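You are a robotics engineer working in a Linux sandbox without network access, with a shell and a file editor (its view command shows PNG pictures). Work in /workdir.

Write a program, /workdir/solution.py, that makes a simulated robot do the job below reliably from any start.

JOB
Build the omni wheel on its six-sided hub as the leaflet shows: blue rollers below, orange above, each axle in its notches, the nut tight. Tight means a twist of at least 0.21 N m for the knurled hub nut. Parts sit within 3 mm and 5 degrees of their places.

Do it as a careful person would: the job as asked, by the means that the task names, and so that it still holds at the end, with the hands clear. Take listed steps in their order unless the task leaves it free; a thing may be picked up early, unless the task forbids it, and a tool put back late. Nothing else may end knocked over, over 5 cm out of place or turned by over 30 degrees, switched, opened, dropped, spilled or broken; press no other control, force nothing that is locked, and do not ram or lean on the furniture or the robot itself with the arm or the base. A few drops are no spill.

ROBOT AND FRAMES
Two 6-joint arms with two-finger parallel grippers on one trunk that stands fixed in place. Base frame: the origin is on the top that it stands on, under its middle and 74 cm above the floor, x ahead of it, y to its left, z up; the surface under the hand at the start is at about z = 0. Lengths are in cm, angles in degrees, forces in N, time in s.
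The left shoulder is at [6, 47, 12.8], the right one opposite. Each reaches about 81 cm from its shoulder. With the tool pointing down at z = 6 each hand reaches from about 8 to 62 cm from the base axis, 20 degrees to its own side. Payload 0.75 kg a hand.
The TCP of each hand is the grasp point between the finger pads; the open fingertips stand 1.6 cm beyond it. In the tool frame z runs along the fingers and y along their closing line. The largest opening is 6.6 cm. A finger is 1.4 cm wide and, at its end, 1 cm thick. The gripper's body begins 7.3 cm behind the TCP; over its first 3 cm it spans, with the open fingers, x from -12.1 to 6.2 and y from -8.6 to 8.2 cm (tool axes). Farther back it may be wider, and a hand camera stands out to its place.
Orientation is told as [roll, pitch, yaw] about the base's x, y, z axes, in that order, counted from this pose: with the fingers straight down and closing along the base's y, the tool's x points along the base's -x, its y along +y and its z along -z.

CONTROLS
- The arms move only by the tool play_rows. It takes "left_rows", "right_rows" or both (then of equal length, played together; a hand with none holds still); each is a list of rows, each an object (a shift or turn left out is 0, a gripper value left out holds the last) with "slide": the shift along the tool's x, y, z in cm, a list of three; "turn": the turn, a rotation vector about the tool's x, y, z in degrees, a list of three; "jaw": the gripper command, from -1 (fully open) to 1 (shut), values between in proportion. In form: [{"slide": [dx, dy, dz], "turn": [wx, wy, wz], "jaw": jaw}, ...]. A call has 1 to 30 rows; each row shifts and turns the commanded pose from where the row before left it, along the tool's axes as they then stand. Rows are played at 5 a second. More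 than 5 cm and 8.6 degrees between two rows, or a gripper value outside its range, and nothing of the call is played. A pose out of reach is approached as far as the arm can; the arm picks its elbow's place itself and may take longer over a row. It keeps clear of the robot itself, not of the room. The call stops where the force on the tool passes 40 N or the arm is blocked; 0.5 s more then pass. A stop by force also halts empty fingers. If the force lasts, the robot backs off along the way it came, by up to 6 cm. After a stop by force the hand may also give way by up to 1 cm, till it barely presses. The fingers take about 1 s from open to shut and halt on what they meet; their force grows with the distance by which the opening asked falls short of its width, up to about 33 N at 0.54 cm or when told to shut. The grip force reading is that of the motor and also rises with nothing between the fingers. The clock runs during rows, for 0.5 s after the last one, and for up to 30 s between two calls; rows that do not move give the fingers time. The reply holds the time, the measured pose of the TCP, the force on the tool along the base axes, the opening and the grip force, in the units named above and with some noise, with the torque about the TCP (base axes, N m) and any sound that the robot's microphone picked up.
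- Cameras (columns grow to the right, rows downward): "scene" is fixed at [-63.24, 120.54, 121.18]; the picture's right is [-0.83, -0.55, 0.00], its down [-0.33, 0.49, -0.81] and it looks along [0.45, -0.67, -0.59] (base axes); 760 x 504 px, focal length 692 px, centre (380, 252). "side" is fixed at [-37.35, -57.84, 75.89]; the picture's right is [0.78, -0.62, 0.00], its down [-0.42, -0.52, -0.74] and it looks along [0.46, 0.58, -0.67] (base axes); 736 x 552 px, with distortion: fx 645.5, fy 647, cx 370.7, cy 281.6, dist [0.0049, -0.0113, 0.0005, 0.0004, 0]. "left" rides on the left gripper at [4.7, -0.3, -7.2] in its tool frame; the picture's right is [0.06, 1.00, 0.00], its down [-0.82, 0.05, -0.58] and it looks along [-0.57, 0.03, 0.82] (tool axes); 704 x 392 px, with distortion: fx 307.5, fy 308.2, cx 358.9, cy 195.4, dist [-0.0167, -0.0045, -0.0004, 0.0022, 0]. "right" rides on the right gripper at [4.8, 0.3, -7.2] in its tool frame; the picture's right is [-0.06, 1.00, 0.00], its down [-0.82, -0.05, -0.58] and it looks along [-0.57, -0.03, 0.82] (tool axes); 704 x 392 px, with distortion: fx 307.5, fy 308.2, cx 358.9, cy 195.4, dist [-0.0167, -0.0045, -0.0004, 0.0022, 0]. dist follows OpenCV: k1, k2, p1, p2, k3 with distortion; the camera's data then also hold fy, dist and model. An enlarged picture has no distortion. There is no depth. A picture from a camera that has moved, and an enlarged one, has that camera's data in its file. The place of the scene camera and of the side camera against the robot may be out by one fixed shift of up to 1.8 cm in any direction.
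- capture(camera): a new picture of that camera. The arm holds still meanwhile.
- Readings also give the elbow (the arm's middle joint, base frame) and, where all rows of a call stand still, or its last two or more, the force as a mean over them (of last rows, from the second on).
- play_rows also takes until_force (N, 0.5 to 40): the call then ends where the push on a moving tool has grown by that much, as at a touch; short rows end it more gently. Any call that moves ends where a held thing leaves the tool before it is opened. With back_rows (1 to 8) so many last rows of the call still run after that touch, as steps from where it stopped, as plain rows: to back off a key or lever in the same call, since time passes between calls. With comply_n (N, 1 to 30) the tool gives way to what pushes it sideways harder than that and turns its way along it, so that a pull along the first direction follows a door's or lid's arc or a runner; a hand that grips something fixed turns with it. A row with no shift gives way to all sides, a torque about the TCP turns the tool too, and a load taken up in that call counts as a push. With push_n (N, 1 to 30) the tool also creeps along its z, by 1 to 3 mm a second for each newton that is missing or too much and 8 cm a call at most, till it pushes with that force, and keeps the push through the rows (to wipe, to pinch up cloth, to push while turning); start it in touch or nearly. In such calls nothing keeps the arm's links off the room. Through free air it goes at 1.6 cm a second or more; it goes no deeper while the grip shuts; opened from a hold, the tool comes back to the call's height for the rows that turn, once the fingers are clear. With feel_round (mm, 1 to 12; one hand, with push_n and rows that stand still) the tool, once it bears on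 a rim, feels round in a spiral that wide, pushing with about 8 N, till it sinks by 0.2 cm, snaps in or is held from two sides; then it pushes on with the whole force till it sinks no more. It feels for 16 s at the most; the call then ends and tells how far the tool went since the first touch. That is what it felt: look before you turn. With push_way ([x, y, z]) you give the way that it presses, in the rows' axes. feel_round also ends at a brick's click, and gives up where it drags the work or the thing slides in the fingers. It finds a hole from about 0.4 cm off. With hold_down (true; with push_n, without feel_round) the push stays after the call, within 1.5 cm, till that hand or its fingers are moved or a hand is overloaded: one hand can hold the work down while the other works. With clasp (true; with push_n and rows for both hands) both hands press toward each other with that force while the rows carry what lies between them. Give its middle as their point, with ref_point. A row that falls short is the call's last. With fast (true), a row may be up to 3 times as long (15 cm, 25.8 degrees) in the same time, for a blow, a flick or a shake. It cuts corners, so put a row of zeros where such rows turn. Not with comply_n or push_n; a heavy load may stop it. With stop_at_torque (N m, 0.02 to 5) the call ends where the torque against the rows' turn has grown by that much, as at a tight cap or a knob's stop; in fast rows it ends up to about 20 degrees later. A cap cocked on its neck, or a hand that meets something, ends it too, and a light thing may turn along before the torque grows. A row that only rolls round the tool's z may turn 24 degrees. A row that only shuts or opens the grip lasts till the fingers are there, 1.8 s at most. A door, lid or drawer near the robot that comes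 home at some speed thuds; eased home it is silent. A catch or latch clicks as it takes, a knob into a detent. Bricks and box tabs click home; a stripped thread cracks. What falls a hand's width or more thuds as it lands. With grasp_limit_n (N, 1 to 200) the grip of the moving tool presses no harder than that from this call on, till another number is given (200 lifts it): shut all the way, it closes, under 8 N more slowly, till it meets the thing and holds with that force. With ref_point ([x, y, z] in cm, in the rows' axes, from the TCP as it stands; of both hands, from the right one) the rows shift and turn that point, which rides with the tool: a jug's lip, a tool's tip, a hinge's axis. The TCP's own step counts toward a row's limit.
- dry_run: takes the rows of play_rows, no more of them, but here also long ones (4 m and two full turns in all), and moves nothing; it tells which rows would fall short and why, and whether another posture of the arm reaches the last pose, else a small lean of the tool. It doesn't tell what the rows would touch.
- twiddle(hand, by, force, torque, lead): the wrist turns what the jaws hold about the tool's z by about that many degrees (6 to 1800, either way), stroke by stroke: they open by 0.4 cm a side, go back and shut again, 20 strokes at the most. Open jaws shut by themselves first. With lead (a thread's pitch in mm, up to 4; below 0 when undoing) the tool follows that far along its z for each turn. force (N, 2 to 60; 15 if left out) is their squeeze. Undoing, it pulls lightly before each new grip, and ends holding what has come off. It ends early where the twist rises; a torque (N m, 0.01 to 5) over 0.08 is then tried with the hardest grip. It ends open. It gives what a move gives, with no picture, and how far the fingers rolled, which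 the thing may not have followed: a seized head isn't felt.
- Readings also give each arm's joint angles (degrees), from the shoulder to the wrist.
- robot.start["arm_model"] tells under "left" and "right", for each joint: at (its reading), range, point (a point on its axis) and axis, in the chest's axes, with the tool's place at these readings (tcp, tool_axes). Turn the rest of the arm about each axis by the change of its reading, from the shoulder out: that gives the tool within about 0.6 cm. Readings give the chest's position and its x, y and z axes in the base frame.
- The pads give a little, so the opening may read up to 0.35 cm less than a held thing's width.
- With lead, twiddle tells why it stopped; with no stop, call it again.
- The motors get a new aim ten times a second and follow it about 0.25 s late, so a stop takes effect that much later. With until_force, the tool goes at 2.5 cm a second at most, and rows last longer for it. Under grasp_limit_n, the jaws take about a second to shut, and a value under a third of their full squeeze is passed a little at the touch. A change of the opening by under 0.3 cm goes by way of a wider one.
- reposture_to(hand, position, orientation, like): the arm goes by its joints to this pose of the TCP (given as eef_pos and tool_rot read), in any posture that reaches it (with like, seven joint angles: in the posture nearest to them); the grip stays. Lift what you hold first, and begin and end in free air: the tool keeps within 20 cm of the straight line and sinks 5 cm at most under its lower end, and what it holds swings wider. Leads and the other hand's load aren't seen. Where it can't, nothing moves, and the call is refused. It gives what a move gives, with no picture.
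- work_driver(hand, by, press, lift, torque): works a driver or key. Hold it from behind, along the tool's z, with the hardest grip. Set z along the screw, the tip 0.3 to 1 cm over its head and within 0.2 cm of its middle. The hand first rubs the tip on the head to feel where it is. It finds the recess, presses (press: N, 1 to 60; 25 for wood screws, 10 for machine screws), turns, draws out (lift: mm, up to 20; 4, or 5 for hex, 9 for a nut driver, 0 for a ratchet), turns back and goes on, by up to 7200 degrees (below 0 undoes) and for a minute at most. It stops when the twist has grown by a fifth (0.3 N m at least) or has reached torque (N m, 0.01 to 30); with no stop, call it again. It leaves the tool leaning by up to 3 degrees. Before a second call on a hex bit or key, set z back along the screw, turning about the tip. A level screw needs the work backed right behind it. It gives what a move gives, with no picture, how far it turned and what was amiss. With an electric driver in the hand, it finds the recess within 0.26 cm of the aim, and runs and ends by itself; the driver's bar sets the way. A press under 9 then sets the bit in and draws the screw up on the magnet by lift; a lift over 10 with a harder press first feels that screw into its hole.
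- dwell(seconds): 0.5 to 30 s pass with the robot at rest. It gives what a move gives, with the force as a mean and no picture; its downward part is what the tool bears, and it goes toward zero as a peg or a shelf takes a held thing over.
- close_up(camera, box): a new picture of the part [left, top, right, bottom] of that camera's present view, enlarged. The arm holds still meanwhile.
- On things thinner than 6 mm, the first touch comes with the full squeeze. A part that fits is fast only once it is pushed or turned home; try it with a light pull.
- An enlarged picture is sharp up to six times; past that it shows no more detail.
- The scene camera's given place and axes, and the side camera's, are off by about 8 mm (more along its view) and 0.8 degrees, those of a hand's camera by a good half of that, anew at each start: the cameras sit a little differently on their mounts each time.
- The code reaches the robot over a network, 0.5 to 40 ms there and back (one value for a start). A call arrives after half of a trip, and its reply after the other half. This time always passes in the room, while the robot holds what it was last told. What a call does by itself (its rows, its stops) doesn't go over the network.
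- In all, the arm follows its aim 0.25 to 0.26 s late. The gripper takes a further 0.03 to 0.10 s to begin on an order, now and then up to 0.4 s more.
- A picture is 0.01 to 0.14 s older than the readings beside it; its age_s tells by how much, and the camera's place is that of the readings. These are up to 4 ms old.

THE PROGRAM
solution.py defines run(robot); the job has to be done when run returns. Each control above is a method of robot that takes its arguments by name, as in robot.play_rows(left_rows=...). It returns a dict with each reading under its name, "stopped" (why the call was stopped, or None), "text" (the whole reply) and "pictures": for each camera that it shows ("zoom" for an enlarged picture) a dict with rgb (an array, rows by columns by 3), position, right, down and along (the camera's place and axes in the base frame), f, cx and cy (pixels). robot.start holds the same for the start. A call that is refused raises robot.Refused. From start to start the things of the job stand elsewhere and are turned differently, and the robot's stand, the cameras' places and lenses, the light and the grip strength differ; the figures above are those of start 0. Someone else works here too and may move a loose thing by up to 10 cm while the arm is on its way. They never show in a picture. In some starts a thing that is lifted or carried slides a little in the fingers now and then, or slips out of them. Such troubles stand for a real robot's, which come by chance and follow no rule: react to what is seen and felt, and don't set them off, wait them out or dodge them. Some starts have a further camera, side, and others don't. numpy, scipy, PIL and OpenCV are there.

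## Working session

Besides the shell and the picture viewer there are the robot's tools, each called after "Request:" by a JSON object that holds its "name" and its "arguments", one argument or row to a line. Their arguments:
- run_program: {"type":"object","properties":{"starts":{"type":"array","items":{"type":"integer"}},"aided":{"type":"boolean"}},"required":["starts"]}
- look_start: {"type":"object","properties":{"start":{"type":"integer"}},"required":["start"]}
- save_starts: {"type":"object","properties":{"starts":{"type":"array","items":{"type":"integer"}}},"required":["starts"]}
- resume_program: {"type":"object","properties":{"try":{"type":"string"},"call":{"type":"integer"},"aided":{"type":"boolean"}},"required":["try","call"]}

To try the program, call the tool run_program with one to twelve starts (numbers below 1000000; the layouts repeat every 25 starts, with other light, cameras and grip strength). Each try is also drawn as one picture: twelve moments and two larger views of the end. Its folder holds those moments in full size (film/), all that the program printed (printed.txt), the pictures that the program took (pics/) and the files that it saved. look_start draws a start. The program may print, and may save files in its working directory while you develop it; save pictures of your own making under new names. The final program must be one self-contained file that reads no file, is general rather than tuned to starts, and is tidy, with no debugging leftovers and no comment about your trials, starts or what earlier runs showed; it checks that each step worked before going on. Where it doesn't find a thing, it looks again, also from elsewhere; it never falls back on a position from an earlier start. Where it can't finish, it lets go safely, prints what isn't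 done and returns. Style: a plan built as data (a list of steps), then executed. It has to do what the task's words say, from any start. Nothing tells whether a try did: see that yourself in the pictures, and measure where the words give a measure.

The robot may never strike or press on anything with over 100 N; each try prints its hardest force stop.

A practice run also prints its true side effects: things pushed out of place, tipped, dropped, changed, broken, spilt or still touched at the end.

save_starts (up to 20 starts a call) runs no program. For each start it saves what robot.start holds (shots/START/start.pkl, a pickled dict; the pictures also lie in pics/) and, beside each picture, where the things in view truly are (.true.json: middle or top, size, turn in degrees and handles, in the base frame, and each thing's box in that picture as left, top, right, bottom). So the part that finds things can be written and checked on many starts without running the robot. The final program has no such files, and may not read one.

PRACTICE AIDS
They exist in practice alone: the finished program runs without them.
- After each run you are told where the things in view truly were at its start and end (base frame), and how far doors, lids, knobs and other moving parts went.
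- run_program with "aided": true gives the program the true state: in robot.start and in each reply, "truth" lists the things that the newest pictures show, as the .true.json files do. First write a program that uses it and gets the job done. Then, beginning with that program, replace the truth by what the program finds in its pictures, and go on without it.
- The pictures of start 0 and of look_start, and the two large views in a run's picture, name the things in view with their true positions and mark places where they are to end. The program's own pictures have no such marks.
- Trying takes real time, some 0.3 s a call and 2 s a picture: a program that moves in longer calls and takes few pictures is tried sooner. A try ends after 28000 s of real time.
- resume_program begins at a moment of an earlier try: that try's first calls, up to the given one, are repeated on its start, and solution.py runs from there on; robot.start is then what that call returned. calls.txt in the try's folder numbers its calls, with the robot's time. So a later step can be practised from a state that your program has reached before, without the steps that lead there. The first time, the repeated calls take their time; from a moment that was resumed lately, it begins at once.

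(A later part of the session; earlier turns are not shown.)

```bash
cd /workdir && cat src/a*.py src/b*.py src/c*.py
```

```text
import collections
import copy
import itertools

import cv2
import numpy as np
from scipy.linalg import block_diag
from scipy.spatial.transform import Rotation

cv2.setNumThreads(1)
UP = np.array([0.0, 0.0, 1.0])


# ---------------------------------------------------------------- poses

def unit(v):
    return v / np.maximum(np.linalg.norm(v, axis=-1, keepdims=True), 1e-12)


def turn(vector):
    """Rotation matrix of a rotation vector in degrees."""
    return cv2.Rodrigues(np.radians(vector))[0]


def turn_of(matrix):
    return np.degrees(Rotation.from_matrix(matrix).as_rotvec())


def pose(place=(0, 0, 0), axes=None):
    out = np.eye(4)
    out[:3, 3] = place
    if axes is not None:
        out[:3, :3] = axes
    return out


def flat(x=0.0, y=0.0, z=0.0, yaw=0.0):
    return pose((x, y, z), turn([0, 0, yaw]))


def inverse(a):
    return pose(-a[:3, :3].T @ a[:3, 3], a[:3, :3].T)


def carry(a, points):
    return np.asarray(points) @ a[:3, :3].T + a[:3, 3]


def nudged(a, step):
    """The pose shifted by step[:3] and turned about its own origin by step[3:], in the outer axes."""
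    return pose(a[:3, 3] + step[:3], turn(step[3:]) @ a[:3, :3])


def gap(a, b):
    """The step that takes pose b to pose a."""
    return np.r_[a[:3, 3] - b[:3, 3], turn_of(a[:3, :3] @ b[:3, :3].T)]


def yaw_of(a):
    return np.degrees(np.arctan2(a[1, 0], a[0, 0]))


def tilt_of(a):
    return np.degrees(np.arccos(np.clip(a[2, 2], -1, 1)))


def wrap(angle, period=360.0):
    return (angle + period / 2) % period - period / 2


def raised(a, height):
    return pose((0, 0, height)) @ a


# ---------------------------------------------------------------- shapes of the parts

def line_samples(a, b, normal, spacing=0.16):
    """Rows of [point, tangent, outward direction] along a straight edge."""
    a, b = np.array(a, float), np.array(b, float)
    count = max(1, int(round(np.linalg.norm(b - a) / spacing)))
    points = a + np.outer((np.arange(count) + 0.5) / count, b - a)
    return np.hstack([points, np.tile(np.r_[unit(b - a), unit(np.array(normal, float))], (count, 1))])


def moved_samples(a, rows):
    return np.hstack([carry(a, rows[:, :3]), rows[:, 3:6] @ a[:3, :3].T, rows[:, 6:] @ a[:3, :3].T])


class Prism:
    """Closed outlines (solid on their left) drawn up from z0 to z1."""
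    CELL, HALF = 0.02, 5.3

    def __init__(self, outlines, z0, z1, top=True, foot=True, upright=True):
        self.z0, self.z1 = z0, z1
        side = int(2 * self.HALF / self.CELL)
        self.mask = np.zeros((side, side), np.uint8)
        cv2.fillPoly(self.mask, [np.round(((o + self.HALF) / self.CELL - 0.5) * 8).astype(np.int32)
                                 for o in outlines], 1, shift=3)
        rows = []
        for outline in outlines:
            for before, a, b in zip(np.roll(outline, 1, 0), outline, np.roll(outline, -1, 0)):
                out, out_before = (unit(np.array([d[1], -d[0], 0])) for d in (b - a, a - before))
                if top:
                    rows.append(line_samples([*a, z1], [*b, z1], out + UP))
                if foot:
                    rows.append(line_samples([*a, z0], [*b, z0], out + 0.1 * UP, 0.3))
                if upright and out @ out_before < 0.8:
                    rows.append(line_samples([*a, z0], [*a, z1], out + out_before, 0.25))
        self.rows = np.vstack(rows)

    def edges(self, eye):
        return self.rows

    def holds(self, points):
        inside = (points[:, 2] > self.z0) & (points[:, 2] < self.z1)
        cells = np.clip(((points[inside, :2] + self.HALF) / self.CELL).astype(int), 0, len(self.mask) - 1)
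        inside[inside] = self.mask[cells[:, 1], cells[:, 0]] > 0
        return inside


class Lathe:
    """A profile of (z, radius) turned about z; the rings listed show as edges."""

    def __init__(self, profile, rings, bore=0.0, spacing=0.12):
        self.z, self.r = np.array(profile, float).T
        self.bore, self.spacing = bore, spacing
        rows = [np.zeros((0, 9))]
        for z, r, outward, upward in rings:
            angle = np.linspace(0, 2 * np.pi, max(12, int(2 * np.pi * r / spacing)), endpoint=False)
            radial = np.c_[np.cos(angle), np.sin(angle), 0 * angle]
            rows.append(np.hstack([r * radial + z * UP, np.cross(UP, radial), unit(outward * radial + upward * UP)]))
        self.rows = np.vstack(rows)

    def edges(self, eye):
        rows = [self.rows]
        for z0, z1, r0, r1 in zip(self.z, self.z[1:], self.r, self.r[1:]):
            slope = (r1 - r0) / (z1 - z0)
            cosine = (r0 + slope * (eye[2] - z0)) / max(np.hypot(eye[0], eye[1]), 1e-6)
            if abs(cosine) < 1 and z1 - z0 > self.spacing:
                for angle in np.arctan2(eye[1], eye[0]) + np.arccos(cosine) * np.array([-1, 1]):
                    radial = np.array([np.cos(angle), np.sin(angle), 0])
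                    rows.append(line_samples(r0 * radial + z0 * UP, r1 * radial + z1 * UP,
                                             radial - slope * UP, self.spacing))
        return np.vstack(rows)

    def holds(self, points):
        radius = np.hypot(points[:, 0], points[:, 1])
        return (radius < np.interp(points[:, 2], self.z, self.r, left=0, right=0)) & (radius >= self.bore)


class Wire:
    """Bare edges that hide nothing."""

    def __init__(self, rows):
        self.rows = np.vstack(rows)

    def edges(self, eye):
        return self.rows

    def holds(self, points):
        return np.zeros(len(points), bool)


class Screen:
    """A shape that hides what lies behind it and shows no edges of its own."""

    def __init__(self, shape):
        self.holds = shape.holds

    def edges(self, eye):
        return np.zeros((0, 9))


class Group:
    """Shapes at their poses in one frame."""

    def __init__(self, members):
        self.members = [(shape, at, inverse(at)) for shape, at in members]

    def edges(self, eye):
        return np.vstack([moved_samples(at, shape.edges(carry(back, eye))) for shape, at, back in self.members])

    def holds(self, points):
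        return np.any([shape.holds(carry(back, points)) for shape, at, back in self.members], axis=0)


def six_times(points):
    return np.vstack([np.array(points) @ turn([0, 0, 60 * k])[:2, :2].T for k in range(6)])


def hexagon(apothem, yaw=0.0):
    """Hexagon with a flat toward the given direction."""
    angle = np.radians(yaw + 30 + 60 * np.arange(6))
    return apothem / np.cos(np.pi / 6) * np.c_[np.cos(angle), np.sin(angle)]


PLATE_RADIUS, CARRIER, COVER, HOLE_APOTHEM = 5.0, 1.6, 0.82, 0.86
BOSS_RADIUS, BOSS_HALF, KNEE_RADIUS, POCKET_HALF = 1.6, 0.54, 2.9, 1.35
ORBIT, NOTCH_HALF, NOTCH_END, NOTCH_DEPTH = 4.05, 0.24, 1.96, 0.55
FLANGE_RADIUS, FLANGE_TOP, POST_APOTHEM, POST_TOP = 2.9, 0.8, 0.82, 5.1
NECK_APOTHEM, NECK_TOP, STUD_RADIUS, STUD_TOP, THREAD_PITCH = 0.565, 5.5, 0.4, 6.9, 0.125
ROLLER_RADIUS, AXLE_RADIUS, AXLE_HALF = 1.1, 0.2, 1.85
NUT_RADIUS, FLUTE_RADIUS, BORE_RADIUS, NUT_HEIGHT = 1.62, 1.53, 0.44, 1.4


def star_outline(notched):
    """Outline of a six-armed plate with a roller pocket toward +x."""
    side = [(BOSS_RADIUS, BOSS_HALF), (KNEE_RADIUS, POCKET_HALF)]
    if notched:
        side += [(ORBIT - NOTCH_HALF, POCKET_HALF), (ORBIT - NOTCH_HALF, NOTCH_END),
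                 (ORBIT + NOTCH_HALF, NOTCH_END), (ORBIT + NOTCH_HALF, POCKET_HALF)]
    corner = np.arcsin(POCKET_HALF / PLATE_RADIUS)
    arc = [(PLATE_RADIUS * np.cos(a), PLATE_RADIUS * np.sin(a)) for a in np.linspace(corner, np.pi / 3 - corner, 6)]
    other = (np.array(side) * [1, -1])[::-1] @ turn([0, 0, 60])[:2, :2].T
    return six_times(np.vstack([side, arc, other]))


def plate(z0, z1, yaw, notched):
    """A six-armed plate whose pockets stand at yaw from the flats of its hole."""
    hole = hexagon(HOLE_APOTHEM, -yaw)[::-1]
    if not notched:
        return [(Prism([star_outline(False), hole], z0, z1), flat(yaw=yaw))]
    floor = z1 - NOTCH_DEPTH
    return [(Prism([star_outline(False), hole], z0, floor, top=False), flat(yaw=yaw)),
            (Prism([star_outline(True), hole], floor, z1, foot=False), flat(yaw=yaw))]


def hub_parts():
    flange = Lathe([(0, FLANGE_RADIUS), (FLANGE_TOP, FLANGE_RADIUS)],
                   [(FLANGE_TOP - 0.04, FLANGE_RADIUS - 0.03, 1, 1), (0.05, FLANGE_RADIUS, 1, 0)])
    post = Prism([hexagon(POST_APOTHEM)], FLANGE_TOP, POST_TOP)
    low, high = hexagon(POST_APOTHEM), hexagon(NECK_APOTHEM)
    lead = Wire([line_samples([*a, POST_TOP], [*b, NECK_TOP], [*a, 1], 0.1) for a, b in zip(low, high)]
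                + [line_samples([*a, NECK_TOP], [*b, NECK_TOP], UP, 0.1) for a, b in zip(high, np.roll(high, 1, 0))])
    cone = Lathe([(POST_TOP, POST_APOTHEM - 0.02), (NECK_TOP, NECK_APOTHEM - 0.02)], [], spacing=9)
    stud = Lathe([(NECK_TOP, STUD_RADIUS), (STUD_TOP - 0.1, STUD_RADIUS), (STUD_TOP, STUD_RADIUS - 0.1)],
                 [(STUD_TOP, STUD_RADIUS - 0.1, 1, 2)])
    return flange, post, lead, cone, stud


def roller_shape():
    """A barrel on its axle, along x."""
    _, shoulder, face = half = [(0.4, ROLLER_RADIUS), (1.11, 0.98), (1.21, 0.865)]
    rings = [(side * z, r, 1, side * slant) for (z, r), slant in ((face, 2), (shoulder, 0.5)) for side in (-1, 1)]
    barrel = Lathe([(-z, r) for z, r in half[::-1]] + half, rings, spacing=0.08)
    axle = Lathe([(side * (AXLE_HALF - 0.1), AXLE_RADIUS) for side in (-1, 1)], [], spacing=0.08)
    along_x = pose(axes=turn([0, 90, 0]))
    return Group([(barrel, along_x), (axle, along_x)])


def nut_shape():
    angle = np.radians(np.arange(0, 360, 20)[:, None] + [-2.5, 2.5, 7.5, 12.5]).ravel()
    circle = np.c_[np.cos(angle), np.sin(angle)]
    rim = np.tile([NUT_RADIUS, NUT_RADIUS, FLUTE_RADIUS, FLUTE_RADIUS], 18)[:, None] * circle
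    return Prism([rim, BORE_RADIUS * circle[::-2]], 0, NUT_HEIGHT, foot=False, upright=False)


FINGER_SHELL = np.array([0.38, 0.0, -0.08])


def finger_edges(opening):
    """The fingers' outlines as their own camera sees them."""
    rows = []
    for side in (-1, 1):
        near, far = np.array([[0.505, side * opening / 2, 0], [-0.505, side * opening / 2, 0]]) + FINGER_SHELL
        back = near + [0, side * 0.15, 0]
        rows += [line_samples(near, far, UP, 0.05),
                 line_samples(back, back + 2.5 * np.array([0.207, side * 0.436, -1]), UP, 0.08),
                 line_samples(far, far + 2.5 * np.array([-0.329, side * 0.089, -1]), UP, 0.08)]
    return Wire(rows)


def finger_bodies(opening):
    """Convex bodies that cover the fingers in their own camera's picture."""
    corners = np.array([[0.51, 0, 0], [0.51, 0.15, 0], [-0.51, 0, 0], [1.65, 2.45, -5.3], [1.9, 12, -5.3],
                        [-3.15, 0.7, -8], [-3.15, 12, -8]]) + FINGER_SHELL + [0, opening / 2, 0]
    return [corners, corners * [1, -1, 1]]


def build_shapes():
    flange, post, lead, cone, stud = hub_parts()
    return {
        'hub': Group([(shape, pose()) for shape in (flange, post, lead, cone, stud)]),
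        'post': Group([(shape, pose()) for shape in (post, lead, cone, stud)]),
        'stud': Group([(shape, pose()) for shape in (Screen(post), cone, stud)]),
        'lower carrier': Group(plate(0, CARRIER, 0, True)),
        'middle carrier': Group(plate(0, COVER, 0, False) + plate(COVER, COVER + CARRIER, 30, True)),
        'star cover': Group(plate(0, COVER, 30, False)),
        'roller': roller_shape(),
        'nut': nut_shape(),
    }


# ---------------------------------------------------------------- pictures and edge fitting

def camera_pose(picture):
    axes = np.c_[picture['right'], picture['down'], picture['along']]
    return pose(picture['position'], Rotation.from_matrix(axes).as_matrix())


class View:
    """An undistorted picture with its lens."""

    def __init__(self, picture):
        self.rgb = picture['rgb']
        self.f = picture['f']
        self.centre = np.array([picture['cx'], picture['cy']]) - 0.5
        self.tone = cv2.GaussianBlur(self.rgb.astype(np.float32), (0, 0), 0.9)
        self.free = np.zeros(self.rgb.shape[:2], bool)
        self.free[4:-4, 4:-4] = True

    def tinted(self):
        """The same view with light and shade played down against colour."""
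        other = copy.copy(self)
        other.tone = 1.5 * self.tone - 1.3 * self.tone.mean(2, keepdims=True)
        return other

    def without(self, bodies, margin=4):
        """The same view less what convex bodies (points in the camera's frame) cover."""
        covered = np.zeros(self.free.shape, np.uint8)
        for points in bodies:
            outline = cv2.convexHull(np.clip(self.pixels(points), -20000, 20000).astype(np.int32))
            cv2.fillConvexPoly(covered, outline, 1)
        other = copy.copy(self)
        other.free = self.free & (cv2.dilate(covered, np.ones((2 * margin + 1,) * 2)) == 0)
        return other

    def pixels(self, points):
        return self.centre + self.f * points[..., :2] / np.maximum(points[..., 2:], 0.3)

    def rays(self, pixels):
        slopes = (np.asarray(pixels, float) - self.centre) / self.f
        return np.concatenate([slopes, np.ones_like(slopes[..., :1])], -1)

    def shows(self, pixels):
        height, width = self.free.shape
        u, v = np.clip(np.round(pixels), 0, [width - 1, height - 1]).astype(int).T
        return self.free[v, u]

    def sample(self, pixels, image=None):
        pixels = pixels.astype(np.float32)
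        return cv2.remap(self.tone if image is None else image, pixels[..., 0], pixels[..., 1],
                         cv2.INTER_LINEAR, borderMode=cv2.BORDER_REPLICATE)


RAY_STEPS = np.cumsum(np.minimum(0.05 * 1.15 ** np.arange(40), 0.3))


def unhidden(points, at, others):
    """Which points of a frame at a pose in the camera are hidden by none of the (shape, pose) pairs."""
    way, clear = unit(inverse(at)[:3, 3] - points), np.ones(len(points), bool)
    for steps in np.split(RAY_STEPS, [3, 12, 24]):
        for shape, shape_at in others:
            path = (points[clear, None] + steps[:, None] * way[clear, None]).reshape(-1, 3)
            clear[clear] = ~shape.holds(carry(inverse(shape_at) @ at, path)).reshape(-1, len(steps)).any(1)
    return clear


def visible_edges(view, shape, at, others=()):
    """The edge samples of a shape at a pose in the camera's frame that nothing hides."""
    eye = inverse(at)[:3, 3]
    rows = shape.edges(eye)
    end_on = np.abs(np.sum(unit(eye - rows[:, :3]) * rows[:, 3:6], 1)) > 0.97
    rows = rows[view.shows(view.pixels(carry(at, rows[:, :3]))) & ~end_on]
    return rows[unhidden(rows[:, :3] + 0.035 * rows[:, 6:], at, [(shape, at), *others])]


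def edge_lines(view, rows, at):
    """Camera-frame points of edge samples, their pixels and the edges' normals in the picture."""
    points = carry(at, rows[:, :3])
    pixels = view.pixels(points)
    along = unit(view.pixels(points + 0.01 * rows[:, 3:6] @ at[:3, :3].T) - pixels)
    return points, pixels, np.c_[-along[:, 1], along[:, 0]]


def edge_candidates(view, pixels, normals, reach):
    """Offsets and strengths of the four clearest edges across each sample."""
    offsets = np.arange(-np.ceil(reach) - 2, np.ceil(reach) + 3)
    across = pixels[:, None] + offsets[:, None] * normals[:, None]
    aside = 1.5 * np.c_[normals[:, 1], -normals[:, 0]][:, None]
    left, middle, right = (view.sample(across + k * aside) for k in (-1, 0, 1))
    profile = (left + middle + right) / 3
    slope = np.linalg.norm(profile[:, 2:] - profile[:, :-2], axis=2) / 2
    skew = np.linalg.norm(right - left, axis=2)[:, 2:-2] / 3
    before, peak, after = slope[:, :-2], slope[:, 1:-1], slope[:, 2:]
    found = (peak > before) & (peak >= after) & (skew < 0.5 * peak + 0.5)
    where = offsets[2:-2] + 0.5 * (before - after) / np.minimum(before - 2 * peak + after, -1e-6)
    faint = 1.6 + profile[:, 2:-2].mean(2) / 70
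    strength = np.where(found, peak ** 2 / (peak ** 2 + faint ** 2), 0)
    best = np.argsort(-strength, 1)[:, :4]
    return np.take_along_axis(np.where(found, where, 0), best, 1), np.take_along_axis(strength, best, 1)


def pixel_rates(view, points, normals):
    """How far each edge moves along its normal in the picture for a shift of its point."""
    return view.f / points[:, 2:] * np.c_[normals, -np.sum(normals * points[:, :2], 1) / points[:, 2]]


def edge_weights(offsets, strengths, width):
    likely = strengths * np.exp(-0.5 * (offsets / width) ** 2)
    total = likely.sum(1)
    return (likely * offsets).sum(1) / np.maximum(total, 1e-9), total / (total + 0.25)


class Fit:
    """A shape's pose in the camera's frame, how well the picture bears it out, and how surely."""

    def __init__(self, at, score, count, information):
        self.at, self.score, self.count, self.information = at, score, count, information


def fit_shape(view, shape, guess, prior, reach=0.3, others=(), anchor=None):
    """Pull a shape onto the edges of a picture, from up to reach (cm) off; prior holds it near anchor."""
    at, anchor = guess, guess if anchor is None else anchor
    scale = view.f / max(guess[2, 3], 3.0)
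    width, information, weights = max(reach * scale / 2, 1.2), np.zeros((6, 6)), np.zeros(1)
    widths = np.r_[np.geomspace(width, 1.2, 2 + int(2 * np.log2(width / 1.2))), 1.2]
    for index, width in enumerate(widths):
        if index in (0, len(widths) // 2, len(widths) - 2):
            rows = visible_edges(view, shape, at, others)
        if len(rows) < 20:
            return Fit(guess, 0.0, 0, np.zeros((6, 6)))
        points, pixels, normals = edge_lines(view, rows, at)
        offsets, strengths = edge_candidates(view, pixels, normals, 2.5 * width)
        rates = pixel_rates(view, points, normals)
        rates = np.hstack([rates, np.radians(np.cross(points - at[:3, 3], rates))])
        step, noise = np.zeros(6), len(rows) / 40 * max(width / 2, 0.6) ** 2
        for _ in range(4):
            misses, weights = edge_weights(offsets - (rates @ step)[:, None], strengths, width)
            information = (rates * weights[:, None]).T @ rates / noise
            pull = rates.T @ (weights * misses) / noise + prior @ (gap(anchor, at) - step)
            step += np.linalg.solve(information + prior, pull)
        at = nudged(at, step)
    return Fit(at, weights.mean() / 0.8, len(rows), information)


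def spread_about(axes, shifts, turns):
    """Covariance of a pose with spreads (cm, degrees) along and about the given axes."""
    both = np.kron(np.eye(2), axes)
    return both @ np.diag(np.square(np.r_[shifts, turns], dtype=float)) @ both.T


def plan_view(view, camera, height, middle, half, per_cm):
    """The picture laid flat on a level plane: edge directions (doubled angle), and the plane's corner."""
    ticks = np.arange(-int(half * per_cm), int(half * per_cm) + 1) / per_cm
    ground = np.stack(np.broadcast_arrays(middle[0] + ticks[None], middle[1] + ticks[:, None], height), -1)
    pixels = view.pixels(carry(inverse(camera), ground))
    distance = np.linalg.norm(camera[:3, 3] - [middle[0], middle[1], height])
    smooth = cv2.GaussianBlur(view.tone, (0, 0), max(0.3, 0.4 * view.f / distance / per_cm))
    image = view.sample(pixels, smooth)
    gx, gy = (cv2.Sobel(image, cv2.CV_32F, *order) / 8 for order in ((1, 0), (0, 1)))
    field = np.stack([(gx * gx - gy * gy).sum(2), (2 * gx * gy).sum(2)], -1)
    field /= np.linalg.norm(field, axis=2, keepdims=True) + 25
    field *= view.shows(pixels.reshape(-1, 2)).reshape(pixels.shape[:2])[..., None]
    return cv2.GaussianBlur(field, (0, 0), 0.8), ground[0, 0, :2]


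def match_outline(view, camera, rows, height, middle, reach, yaws, per_cm=7.0):
    """Best places (score, x, y, yaw) for level edge samples within reach of a point."""
    radius = int(np.abs(rows[:, :2]).max() * 1.1 * per_cm) + 2
    field, corner = plan_view(view, camera, height, middle, reach + radius / per_cm, per_cm)
    scores = []
    for yaw in yaws:
        turned = moved_samples(flat(yaw=yaw), rows)
        u, v = (np.round(turned[:, :2] * per_cm).astype(int) + radius).T
        doubled = 2 * np.arctan2(turned[:, 4], turned[:, 3]) + np.pi
        template = np.zeros((2 * radius + 1, 2 * radius + 1, 2), np.float32)
        np.add.at(template, (v, u), np.c_[np.cos(doubled), np.sin(doubled)] / len(rows))
        scores.append(cv2.matchTemplate(field, template, cv2.TM_CCORR))
    scores, found = np.array(scores), []
    for _ in range(3):
        k, v, u = np.unravel_index(scores.argmax(), scores.shape)
        found.append((scores[k, v, u], *(corner + (np.array([u, v]) + radius) / per_cm), yaws[k]))
        scores[:, max(0, v - 7):v + 8, max(0, u - 7):u + 8] = -1
    return found
```

```bash
cd /workdir && cat src/d*.py src/e*.py
```

```text
# ---------------------------------------------------------------- arms

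class Trouble(Exception):
    """Something did not go as planned; the step may be tried again."""


class Stopped(Trouble):
    """The robot ended a move early."""


class OutOfReach(Trouble):
    """A hand cannot get to where it is wanted."""


JOINTS = [0, 1, 3, 4, 5, 6]
FINGERS_DOWN = np.diag([-1.0, 1.0, -1.0])
FINGERTIPS = np.array([0.0, 0.0, 1.72])
FULL_OPENING = 6.6
BACK_OUT = pose((0, 0, -1.8))
# degrees that planned poses keep from each joint's lower and upper end; a stretched elbow steers badly
JOINT_MARGINS = np.array([[4, -4], [4, -4], [24, -4], [4, -4], [4, -4], [4, -4]])
# N m per degree that a joint is held off its command
JOINT_STIFFNESS = np.radians([43, 265, 227, 10.4, 37, 10.4])


def pointing_down(x, y, z, yaw, pitch=0.0):
    return pose((x, y, z), turn([0, 0, yaw]) @ FINGERS_DOWN @ turn([0, pitch, 0]))


def jaw_for(opening):
    return float(np.clip(1 - 2 * opening / FULL_OPENING, -1, 1))


class Chain:
    """An arm's kinematics as the robot tells them."""

    def __init__(self, start, side):
        model = start['arm_model'][side]
        chest = pose(start['chest position'], np.array(start['chest axes']).T)
        self.rest = np.array(model['at'])[JOINTS]
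        self.ranges = np.array(model['range'])[JOINTS]
        self.points = carry(chest, np.array(model['point'])[JOINTS])
        self.axes = unit(np.array(model['axis'])[JOINTS]) @ chest[:3, :3].T
        self.tool = chest @ pose(model['tcp'], Rotation.from_matrix(np.array(model['tool_axes']).T).as_matrix())

    def place(self, joints):
        """The tool's pose and its rates per degree of each joint."""
        at, points, axes = np.eye(4), [], []
        for point, axis, angle in zip(self.points, self.axes, joints - self.rest):
            points.append(carry(at, point))
            axes.append(at[:3, :3] @ axis)
            spin = turn(axis * angle)
            at = at @ pose(point - spin @ point, spin)
        at = at @ self.tool
        return at, np.hstack([np.radians(np.cross(axes, at[:3, 3] - points)), axes]).T

    def solve(self, target, near):
        joints = np.array(near, float)
        at, rates = self.place(joints)
        joints[5] += wrap(yaw_of(target) - yaw_of(at)) * np.sign(rates[5, 5])
        for _ in range(40):
            at, rates = self.place(joints)
            miss = gap(target, at)
            if np.abs(miss).max() < 1e-4:
                joints[5] = wrap(joints[5])
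                return joints
            step = np.linalg.lstsq(rates, miss, rcond=None)[0]
            joints += step * min(1, 12 / np.abs(step).max())
        raise OutOfReach('a pose is out of reach')


class Lag:
    """Learns how far each soft joint comes to rest behind its command, from its load and last direction."""

    def __init__(self):
        self.gains = np.array([[0, 1, 0.2, 0], [0, 1, 0.3, 0.38], [0, 1, 0.2, 0.2],
                               [0, 1, 0.08, 0], [0, 1, 0.08, 0], [0, 1, 0.2, 0]])
        self.spreads = np.tile(np.diag(np.square([0.15, 0.25, 0.1, 0.1])), (6, 1, 1))

    @staticmethod
    def causes(levers, directions):
        return np.c_[np.ones(6), levers, directions, directions * np.abs(levers)]

    def expect(self, levers, directions):
        return np.sum(self.gains * self.causes(levers, directions), 1)

    def learn(self, levers, directions, lags):
        for k in np.flatnonzero(np.abs(directions) == 1):
            causes = self.causes(levers, directions)[k]
            self.spreads[k] += np.diag(np.square([0.03, 0.02, 0.01, 0.01]))
            shared = self.spreads[k] @ causes
            gain = shared / (causes @ shared + 0.13 ** 2)
            self.gains[k] += gain * np.clip(lags[k] - self.gains[k] @ causes, -0.6, 0.6)
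            self.spreads[k] -= np.outer(gain, shared)


class Hand:
    """One arm. Its poses are those of the point between the fingertips, corrected for the arm's errors."""
    # joint offsets, sag of shoulder and elbow, fingertips and camera on the tool
    ERROR_SPREADS = np.r_[2.5, 1, 1.2, 3.5, 2.5, 3, 1, 1, 0.15, 0.1, 0.15, 0.5, 0.4, 0.5, 0.5, 0.5, 0.5]

    def __init__(self, robot, side, slot):
        self.robot, self.side, self.slot = robot, side, slot
        self.sign = 1 if side == 'left' else -1
        self.chain, self.lag = Chain(robot.start, side), Lag()
        self.errors = np.zeros(len(self.ERROR_SPREADS))
        self.read(robot.start)
        self.command, self.aligned, self.joints_at_look = self.reading, False, self.joints
        self.calibrated, self.load, self.width = False, None, 0.0
        self.mount = inverse(self.reading) @ camera_pose(robot.start['pictures'][side])

    def read(self, reply):
        angles = Rotation.from_euler('xyz', reply[self.side + '_tool_rot'], degrees=True)
        self.reading = pose(reply[self.side + '_eef_pos'], angles.as_matrix() @ FINGERS_DOWN)
        self.joints = self.chain.solve(self.reading, np.array(reply[self.side + '_joint angles'])[JOINTS])
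        self.opening, self.just_read = reply[self.side + '_gripper_width'], True
        return reply

    def bend(self, joints, errors):
        """What the joints' true angles have beyond their readings."""
        levers = self.chain.place(joints)[1][2]
        return errors[:6] + np.r_[0, errors[6:8] * (levers[1:3] + 0.6), 0, 0, 0]

    def true_pose(self, joints, errors):
        return self.chain.place(joints + self.bend(joints, errors))[0] @ pose(FINGERTIPS + errors[8:11])

    def true_mount(self, errors):
        return pose(-FINGERTIPS - errors[8:11]) @ nudged(self.mount, errors[11:])

    def error_covariance(self):
        """How the errors may be at first: they turn the hand by degrees, yet shift it by millimetres only."""
        joints = self.chain.solve(pointing_down(17, 10 * self.sign, 6, -90 * self.sign), self.joints)
        places = [self.true_pose(joints, 1e-3 * step)[:3, 3] for step in np.eye(len(self.errors))]
        rates = (np.array(places) - self.true_pose(joints, self.errors)[:3, 3]) / 1e-3
        return np.linalg.inv(np.diag(self.ERROR_SPREADS ** -2) + rates @ rates.T / 0.5 ** 2)

    @property
    def at(self):
        return self.true_pose(self.joints, self.errors)

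    @property
    def camera(self):
        return self.at @ self.true_mount(self.errors)

    @property
    def roll_axis(self):
        """Where the wrist's roll axis passes the fingertips, in their frame."""
        return -(FINGERTIPS + self.errors[8:11]) * [1, 1, 0]

    @property
    def has_lost_load(self):
        return self.opening < 0.6 * self.width

    def joints_for(self, target, near):
        bent = self.chain.solve(target @ pose(-FINGERTIPS - self.errors[8:11]), near)
        return bent - self.bend(bent - self.errors[:6], self.errors)

    def leg(self, start, end, turning, pace, angle_pace):
        """Commands along a straight line, with the yaw going round the way that the wrist can."""
        yaw = turning + wrap(yaw_of(end) - yaw_of(start) - turning)
        lean = turn_of(turn([0, 0, -yaw]) @ end[:3, :3] @ start[:3, :3].T)
        shift = end[:3, 3] - start[:3, 3]
        count = int(max(np.linalg.norm(shift) / pace, (abs(yaw) + np.linalg.norm(lean)) / angle_pace)) + 1
        return [pose(start[:3, 3] + s * shift, turn([0, 0, s * yaw]) @ turn(s * lean) @ start[:3, :3])
                for s in np.arange(1, count + 1) / count]

    def route(self, targets, paces, angle_pace=8.0, pause=False, bent=False):
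        """Commands through the targets (with bent: the true poses), and the joints' directions on the last leg."""
        commands, joints = [self.command], self.joints
        for target, pace in zip(targets, paces):
            before, joints = joints, self.joints_for(target, joints)
            if np.any(joints < self.chain.ranges[:, 0]) or np.any(joints > self.chain.ranges[:, 1]):
                raise OutOfReach('a joint would be at its end')
            rates = self.chain.place(joints)[1]
            directions = np.clip((joints - before) / 0.1, -1, 1)
            lags = self.lag.expect(rates[2], directions)
            if len(commands) == 1:
                present = self.chain.solve(self.command, before) - before
                short = np.abs(joints - before) < 0.8
                further = np.where(directions * (lags - present) > 0, np.abs(directions), 0)
                lags = np.where(short, present + further * (lags - present), lags)
            end = self.chain.place(joints + (self.bend(joints, self.errors) if bent else lags))[0]
            commands += self.leg(commands[-1], end, rates[5] @ (joints - before), pace, angle_pace)
            commands += commands[-1:] if pause else []
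        return commands[1:], directions

    def rows(self, commands):
        """Rows that follow the commands, and the command that they leave."""
        rows, at = [], self.command
        for command in commands:
            step = inverse(at) @ command
            slide, spin = np.round(step[:3, 3], 2), np.round(turn_of(step[:3, :3]), 1)
            rows.append({'slide': slide.tolist(), 'turn': spin.tolist()})
            at = at @ pose(slide, turn(spin))
        return rows, at

    def is_easy(self, target):
        try:
            joints = self.joints_for(target, self.joints)
        except OutOfReach:
            return False
        low, high = (self.chain.ranges + JOINT_MARGINS).T
        return np.all((low < joints) & (joints < high))

    def can_reach(self, targets):
        """Whether the arm gets through the targets, and stays clear of the robot also as it is truly bent."""
        if not all(self.is_easy(target) for target in targets[::-1]):
            return False
        for bent, fault in ((False, 'fall short'), (True, 'would meet')):
            rows = self.rows(self.route(targets, [40.0] * len(targets), 50.0, bent=bent)[0])[0]
            if len(rows) > 30 or fault in self.robot.dry_run(**{self.side + '_rows': rows})['text']:
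                return False
        return True

    def leeway(self, target, room=0.9):
        """Poses round a target that must be in reach as well, one of them nearer to the robot's pole or shoulder."""
        nearer = min(((body - target[:3, 3]) * [1, 1, 0] for body in (0, self.chain.points[0])), key=np.linalg.norm)
        shifts = [room * unit(nearer), (0.4, 0, 0), (0, 0.4, 0), (-0.4, 0, 0), (0, -0.4, 0)]
        return [raised(pose(shift) @ target, -0.2) for shift in shifts] + [target @ BACK_OUT]

    def above(self, at, height):
        """An easy pose at a height over another: turned as that is, or else upright and drawn in or out."""
        upright = pointing_down(*at[:2, 3], height, yaw_of(at) - 180)
        inward = 3 * unit((self.chain.points[0] - at[:3, 3]) * [1, 1, 0])
        poses = [raised(at, height - at[2, 3]), upright, pose(inward) @ upright, pose(-inward) @ upright]
        return next(filter(self.is_easy, poses), upright)

    def play(self, rows, **options):
        for first in range(0, len(rows), 30):
            reply = self.read(self.robot.play_rows(**{self.side + '_rows': rows[first:first + 30]}, **options))
            if reply['stopped'] or 'hand out of reach' in reply['text']:
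                self.command, self.aligned = self.reading, False
                raise Stopped(reply['stopped']) if reply['stopped'] else OutOfReach('the arm fell short of a pose')
        return reply

    def move(self, *targets, pace=4.0, last_pace=0.8, opening=None, free=True):
        """Go through the targets, pausing at each."""
        commands, directions = self.route(targets, [pace] * (len(targets) - 1) + [last_pace], pause=True)
        rows, self.command = self.rows(commands)
        if opening is not None:
            rows[0]['jaw'] = jaw_for(opening)
        self.play(rows)
        if free or np.linalg.norm((self.at - targets[-1])[:3, 3]) < 0.3:
            lags = self.chain.solve(self.command, self.joints) - self.joints
            self.lag.learn(self.chain.place(self.joints)[1][2], directions, lags)

    def land(self, target, rise, sideways, height, tries=4, pace=0.8):
        """Come down to a pose, again from above while the hand stops too far off it."""
        for attempt in range(tries):
            if attempt:
                self.move(raised(target, rise))
            self.move(target, last_pace=pace, free=False)
            miss = gap(self.at, target)
            if np.hypot(*miss[:2]) < sideways * (1 + 0.2 * attempt) and abs(miss[2]) < height:
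                return True
        return False

    def sink(self, depth, pace=0.4):
        """Go on straight down, which leaves every joint dragging as it did."""
        rows, self.command = self.rows(self.leg(self.command, raised(self.command, -depth), 0, pace, 8))
        self.play(rows + [{}])

    def roll(self, angle, pace=20.0, **options):
        """Turn the wrist alone, clockwise as seen from behind the hand."""
        count = int(np.ceil(abs(angle) / pace))
        rows, self.command = self.rows([self.command @ flat(yaw=angle * (k + 1) / count) for k in range(count)])
        self.play(rows, **options)

    def holding_command(self, joints, force):
        """The command under which the arm stays at these joint angles and bears straight down with a force."""
        levers = self.chain.place(joints)[1][2]
        torques = -force * np.degrees(self.chain.place(joints + self.bend(joints, self.errors))[1][2]) / 100
        return self.chain.place(joints + self.lag.expect(levers, np.zeros(6)) + torques / JOINT_STIFFNESS)[0]

    def press(self, force):
        """Bear down where the hand is, keeping it upright so that both fingers share the force."""
        bias = np.zeros(6)
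        for share in (0.5, 1, 1, 1, 1, 1) if force > 10 else (1,):
            upright = pointing_down(*self.at[:3, 3], yaw_of(self.at) - 180)
            command = self.holding_command(self.joints_for(nudged(upright, bias), self.joints), share * force)
            rows, self.command = self.rows(self.leg(self.command, command, 0, 0.6, 8))
            self.play(rows + [{}])
            lean = gap(upright, self.at) * [0, 0, 0, 1, 1, 0]
            if share == 1 and np.linalg.norm(lean) < 0.35:
                break
            bias += lean

    def open_to(self, opening):
        self.play([{'jaw': jaw_for(opening)}, {}])

    def align_command(self):
        """Go by the joints to where the hand is, so that the commanded pose is known exactly."""
        self.command = self.holding_command(self.joints, 0)
        angles = Rotation.from_matrix(self.command[:3, :3] @ FINGERS_DOWN).as_euler('xyz', degrees=True)
        self.read(self.robot.reposture_to(hand=self.side, position=self.command[:3, 3].tolist(),
                                          orientation=angles.tolist()))
        self.aligned = True


# ---------------------------------------------------------------- what is where

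TRAY_FLOOR = 0.44
SHAPES = build_shapes()


def variants_of(shape):
    """Turns of a first guess from which a shape is fitted: level ones, and then tipped ones for small parts."""
    if shape == 'roller':
        level = [flat(yaw=yaw) for yaw in (0, 18, -18, 36, -36, 54, -54, 72, -72, 90)]
        return [level, [flat(yaw=yaw) @ pose(0.3 * UP, turn([0, 30, 0])) for yaw in range(0, 360, 24)]]
    if shape == 'nut':
        level = [flat(yaw=yaw) for yaw in (0, 7, -7)]
        return [level, [flat(yaw=yaw) @ pose(0.5 * UP, turn([0, 22, 0])) for yaw in range(0, 360, 45)]]
    return [[flat(yaw=yaw) for yaw in ((0, 20, -20) if shape == 'hub' else (0,))]]


class Kind:
    """A sort of part. Its frame lies in its underside, or in a roller's middle with x along the axle."""

    def __init__(self, name, shape, colour, radius, top, period, rest):
        self.name, self.shape, self.colour = name, SHAPES[shape], colour
        self.radius, self.top, self.period, self.rest = radius, top, period, rest
        self.small, self.rolls = radius < 2, shape == 'roller'
        self.variants = variants_of(shape)
        if not self.rolls:
            rows = self.shape.edges(50 * UP)
            self.outline = rows[(np.abs(rows[:, 2] - top) < 0.05) & (np.hypot(*rows[:, :2].T) > 1.2)]

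    def nearest_like(self, at, other):
        """Of the poses in which the part looks the same, the one nearest to another."""
        if self.rolls:
            axle = at[:3, 0] * np.sign(at[:3, 0] @ other[:3, 0])
            across = unit(np.cross(other[:3, 2], axle))
            return pose(at[:3, 3], np.c_[axle, across, np.cross(axle, across)])
        yaw = yaw_of(inverse(at) @ other)
        return at @ flat(yaw=yaw - wrap(yaw, self.period))


HUB = Kind('hub', 'hub', 'grey', 2.9, FLANGE_TOP, 60, 0.0)
LOWER = Kind('lower carrier', 'lower carrier', 'black', 5.0, CARRIER, 60, TRAY_FLOOR)
MIDDLE = Kind('middle carrier', 'middle carrier', 'white', 5.0, CARRIER + COVER, 60, TRAY_FLOOR)
STAR = Kind('star cover', 'star cover', 'green', 5.0, COVER, 60, TRAY_FLOOR)
BLUE = Kind('blue roller', 'roller', 'blue', 1.85, ROLLER_RADIUS, 180, TRAY_FLOOR + ROLLER_RADIUS)
ORANGE = Kind('orange roller', 'roller', 'orange', 1.85, ROLLER_RADIUS, 180, TRAY_FLOOR + ROLLER_RADIUS)
NUT = Kind('hub nut', 'nut', 'red', 1.62, NUT_HEIGHT, 20, TRAY_FLOOR)
ROLLERS_OF = {LOWER: BLUE, MIDDLE: ORANGE}
POCKET_YAW = {LOWER: 0, MIDDLE: 30, STAR: 30}
# the rollers' poses in the wheel's frame, with y toward the hub
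SEATS = {kind: [flat(yaw=POCKET_YAW[carrier] + 60 * k) @ flat(ORBIT, 0, top - NOTCH_DEPTH + AXLE_RADIUS, 90)
                for k in range(6)]
         for kind, carrier, top in ((BLUE, LOWER, FLANGE_TOP + LOWER.top),
                                    (ORANGE, MIDDLE, FLANGE_TOP + LOWER.top + MIDDLE.top))}


class Thing:
    """A part at its pose in the base frame or, while a hand holds it, in that hand's frame."""

    def __init__(self, kind, at, slot):
        self.kind, self.shape, self.at, self.slot = kind, kind.shape, at, slot
        self.holder, self.level, self.neighbours = None, 0.0, np.zeros((0, 3))

    @property
    def place(self):
        return self.at if self.holder is None else self.holder.at @ self.at

    def bounds(self, margin=0.0):
        """Base-frame points round the thing."""
        kind, angle = self.kind, np.radians(np.arange(0, 360, 30))
        ring = (kind.radius + margin) * np.c_[np.cos(angle), np.sin(angle), 0 * angle]
        upper = 0.3 * ring + STUD_TOP * UP if kind is HUB else ring + kind.top * UP
        return carry(self.place, np.vstack([ring, upper]))


class Wheel(Thing):
    """The hub with what has been put on it. It has the kind and the yaw of its uppermost plate."""

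    def __init__(self, slot):
        super().__init__(HUB, pose(), slot)
        self.plates, self.rollers = [], {BLUE: set(), ORANGE: set()}
        self.twist, self.stands_well = 0.0, False
        self.rebuild()

    def rebuild(self):
        stack = [HUB] + self.plates
        self.kind, self.height = stack[-1], sum(kind.top for kind in stack)
        self.level = self.height - self.kind.top
        self.bare = self.shape = HUB.shape
        if self.plates:
            self.bare = Group([(SHAPES['stud'], pose()), (self.kind.shape, flat(z=self.level))])
            kind = ROLLERS_OF.get(self.kind, ORANGE)
            rollers = [(Screen(kind.shape), SEATS[kind][k]) for k in self.rollers[kind]]
            self.shape = Group([(self.bare, pose()), *rollers])

    def bounds(self, margin=0.0):
        return super().bounds(margin) + self.level * UP


def has_colour(tone, colour, usual):
    """Which pixels have a colour; usual is the brightness of the surroundings."""
    r, g, b = np.moveaxis(tone, -1, 0)
    blueness, redness = (b - r) / (b + r + 30), (r - g) / (r + g + 30)
    plain = (np.abs(blueness) < 0.25) & (np.abs(redness) < 0.15)
    return {'blue': blueness > 0.33,
            'orange': (blueness < -0.45) & (redness > 0.12) & (g - b > 0.2 * (r - b)),
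            'red': (redness > 0.33) & (g - b < 0.2 * (r - b)),
            'green': (redness < -0.2) & (g > b),
            'black': plain & (g < 0.55 * usual),
            'white': plain & (g > 0.8 * usual),
            'grey': plain}[colour]


class Belief:
    """A Kalman filter over both arms' errors and the poses of the wheel and of the part in work."""
    WHEEL, PART, SIZE = slice(34, 40), slice(40, 46), 46

    def __init__(self, robot):
        self.hands = [Hand(robot, 'left', slice(0, 17)), Hand(robot, 'right', slice(17, 34))]
        self.things = {}
        self.covariance = block_diag(*(hand.error_covariance() for hand in self.hands), np.eye(12))

    def adopt(self, thing, shifts, turns):
        """Start afresh with a thing, within spreads along and about its own axes."""
        self.things[thing.slot.start] = thing
        self.covariance[thing.slot] = self.covariance[:, thing.slot] = 0
        self.loosen(thing, shifts, turns)

    def loosen(self, thing, shifts, turns):
        self.covariance[thing.slot, thing.slot] += spread_about(thing.at[:3, :3], shifts, turns)

    def allow_for_travel(self, hand):
        travel = np.abs(hand.joints - hand.joints_at_look)
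        joints = np.arange(6) + hand.slot.start
        self.covariance[joints, joints] += np.array([1, 1, 1, 2, 2, 4]) * 2e-4 * np.minimum(travel, 50)
        hand.joints_at_look = hand.joints

    def seen(self, hand, thing, change):
        errors = hand.errors + change[hand.slot]
        at = thing.at if thing.slot is None else nudged(thing.at, change[thing.slot])
        if thing.holder is None:
            at = inverse(hand.true_pose(hand.joints, errors)) @ at
        return inverse(hand.true_mount(errors)) @ at

    def expect(self, hand, thing):
        """A thing's pose in the hand's camera, its rates to the state, and its covariance."""
        at, rates = self.seen(hand, thing, np.zeros(self.SIZE)), np.zeros((6, self.SIZE))
        for k in np.r_[hand.slot, thing.slot or hand.slot.start]:
            rates[:, k] = gap(self.seen(hand, thing, 1e-3 * np.eye(self.SIZE)[k]), at) / 1e-3
        noise = (0.025, 0.12) if thing.holder is None else (0.01, 0.1)
        return at, rates, rates @ self.covariance @ rates.T + np.diag(np.repeat(np.square(noise), 3))

    def correct(self, expected, fit):
        at, rates, spread = expected
        gain = self.covariance @ rates.T @ np.linalg.inv(spread)
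        change = gain @ gap(fit.at, at)
        self.covariance -= gain @ (spread - np.linalg.inv(np.linalg.inv(spread) + fit.information)) @ gain.T
        self.covariance = (self.covariance + self.covariance.T) / 2
        for hand in self.hands:
            hand.errors += change[hand.slot]
        for thing in self.things.values():
            thing.at = nudged(thing.at, change[thing.slot])
```

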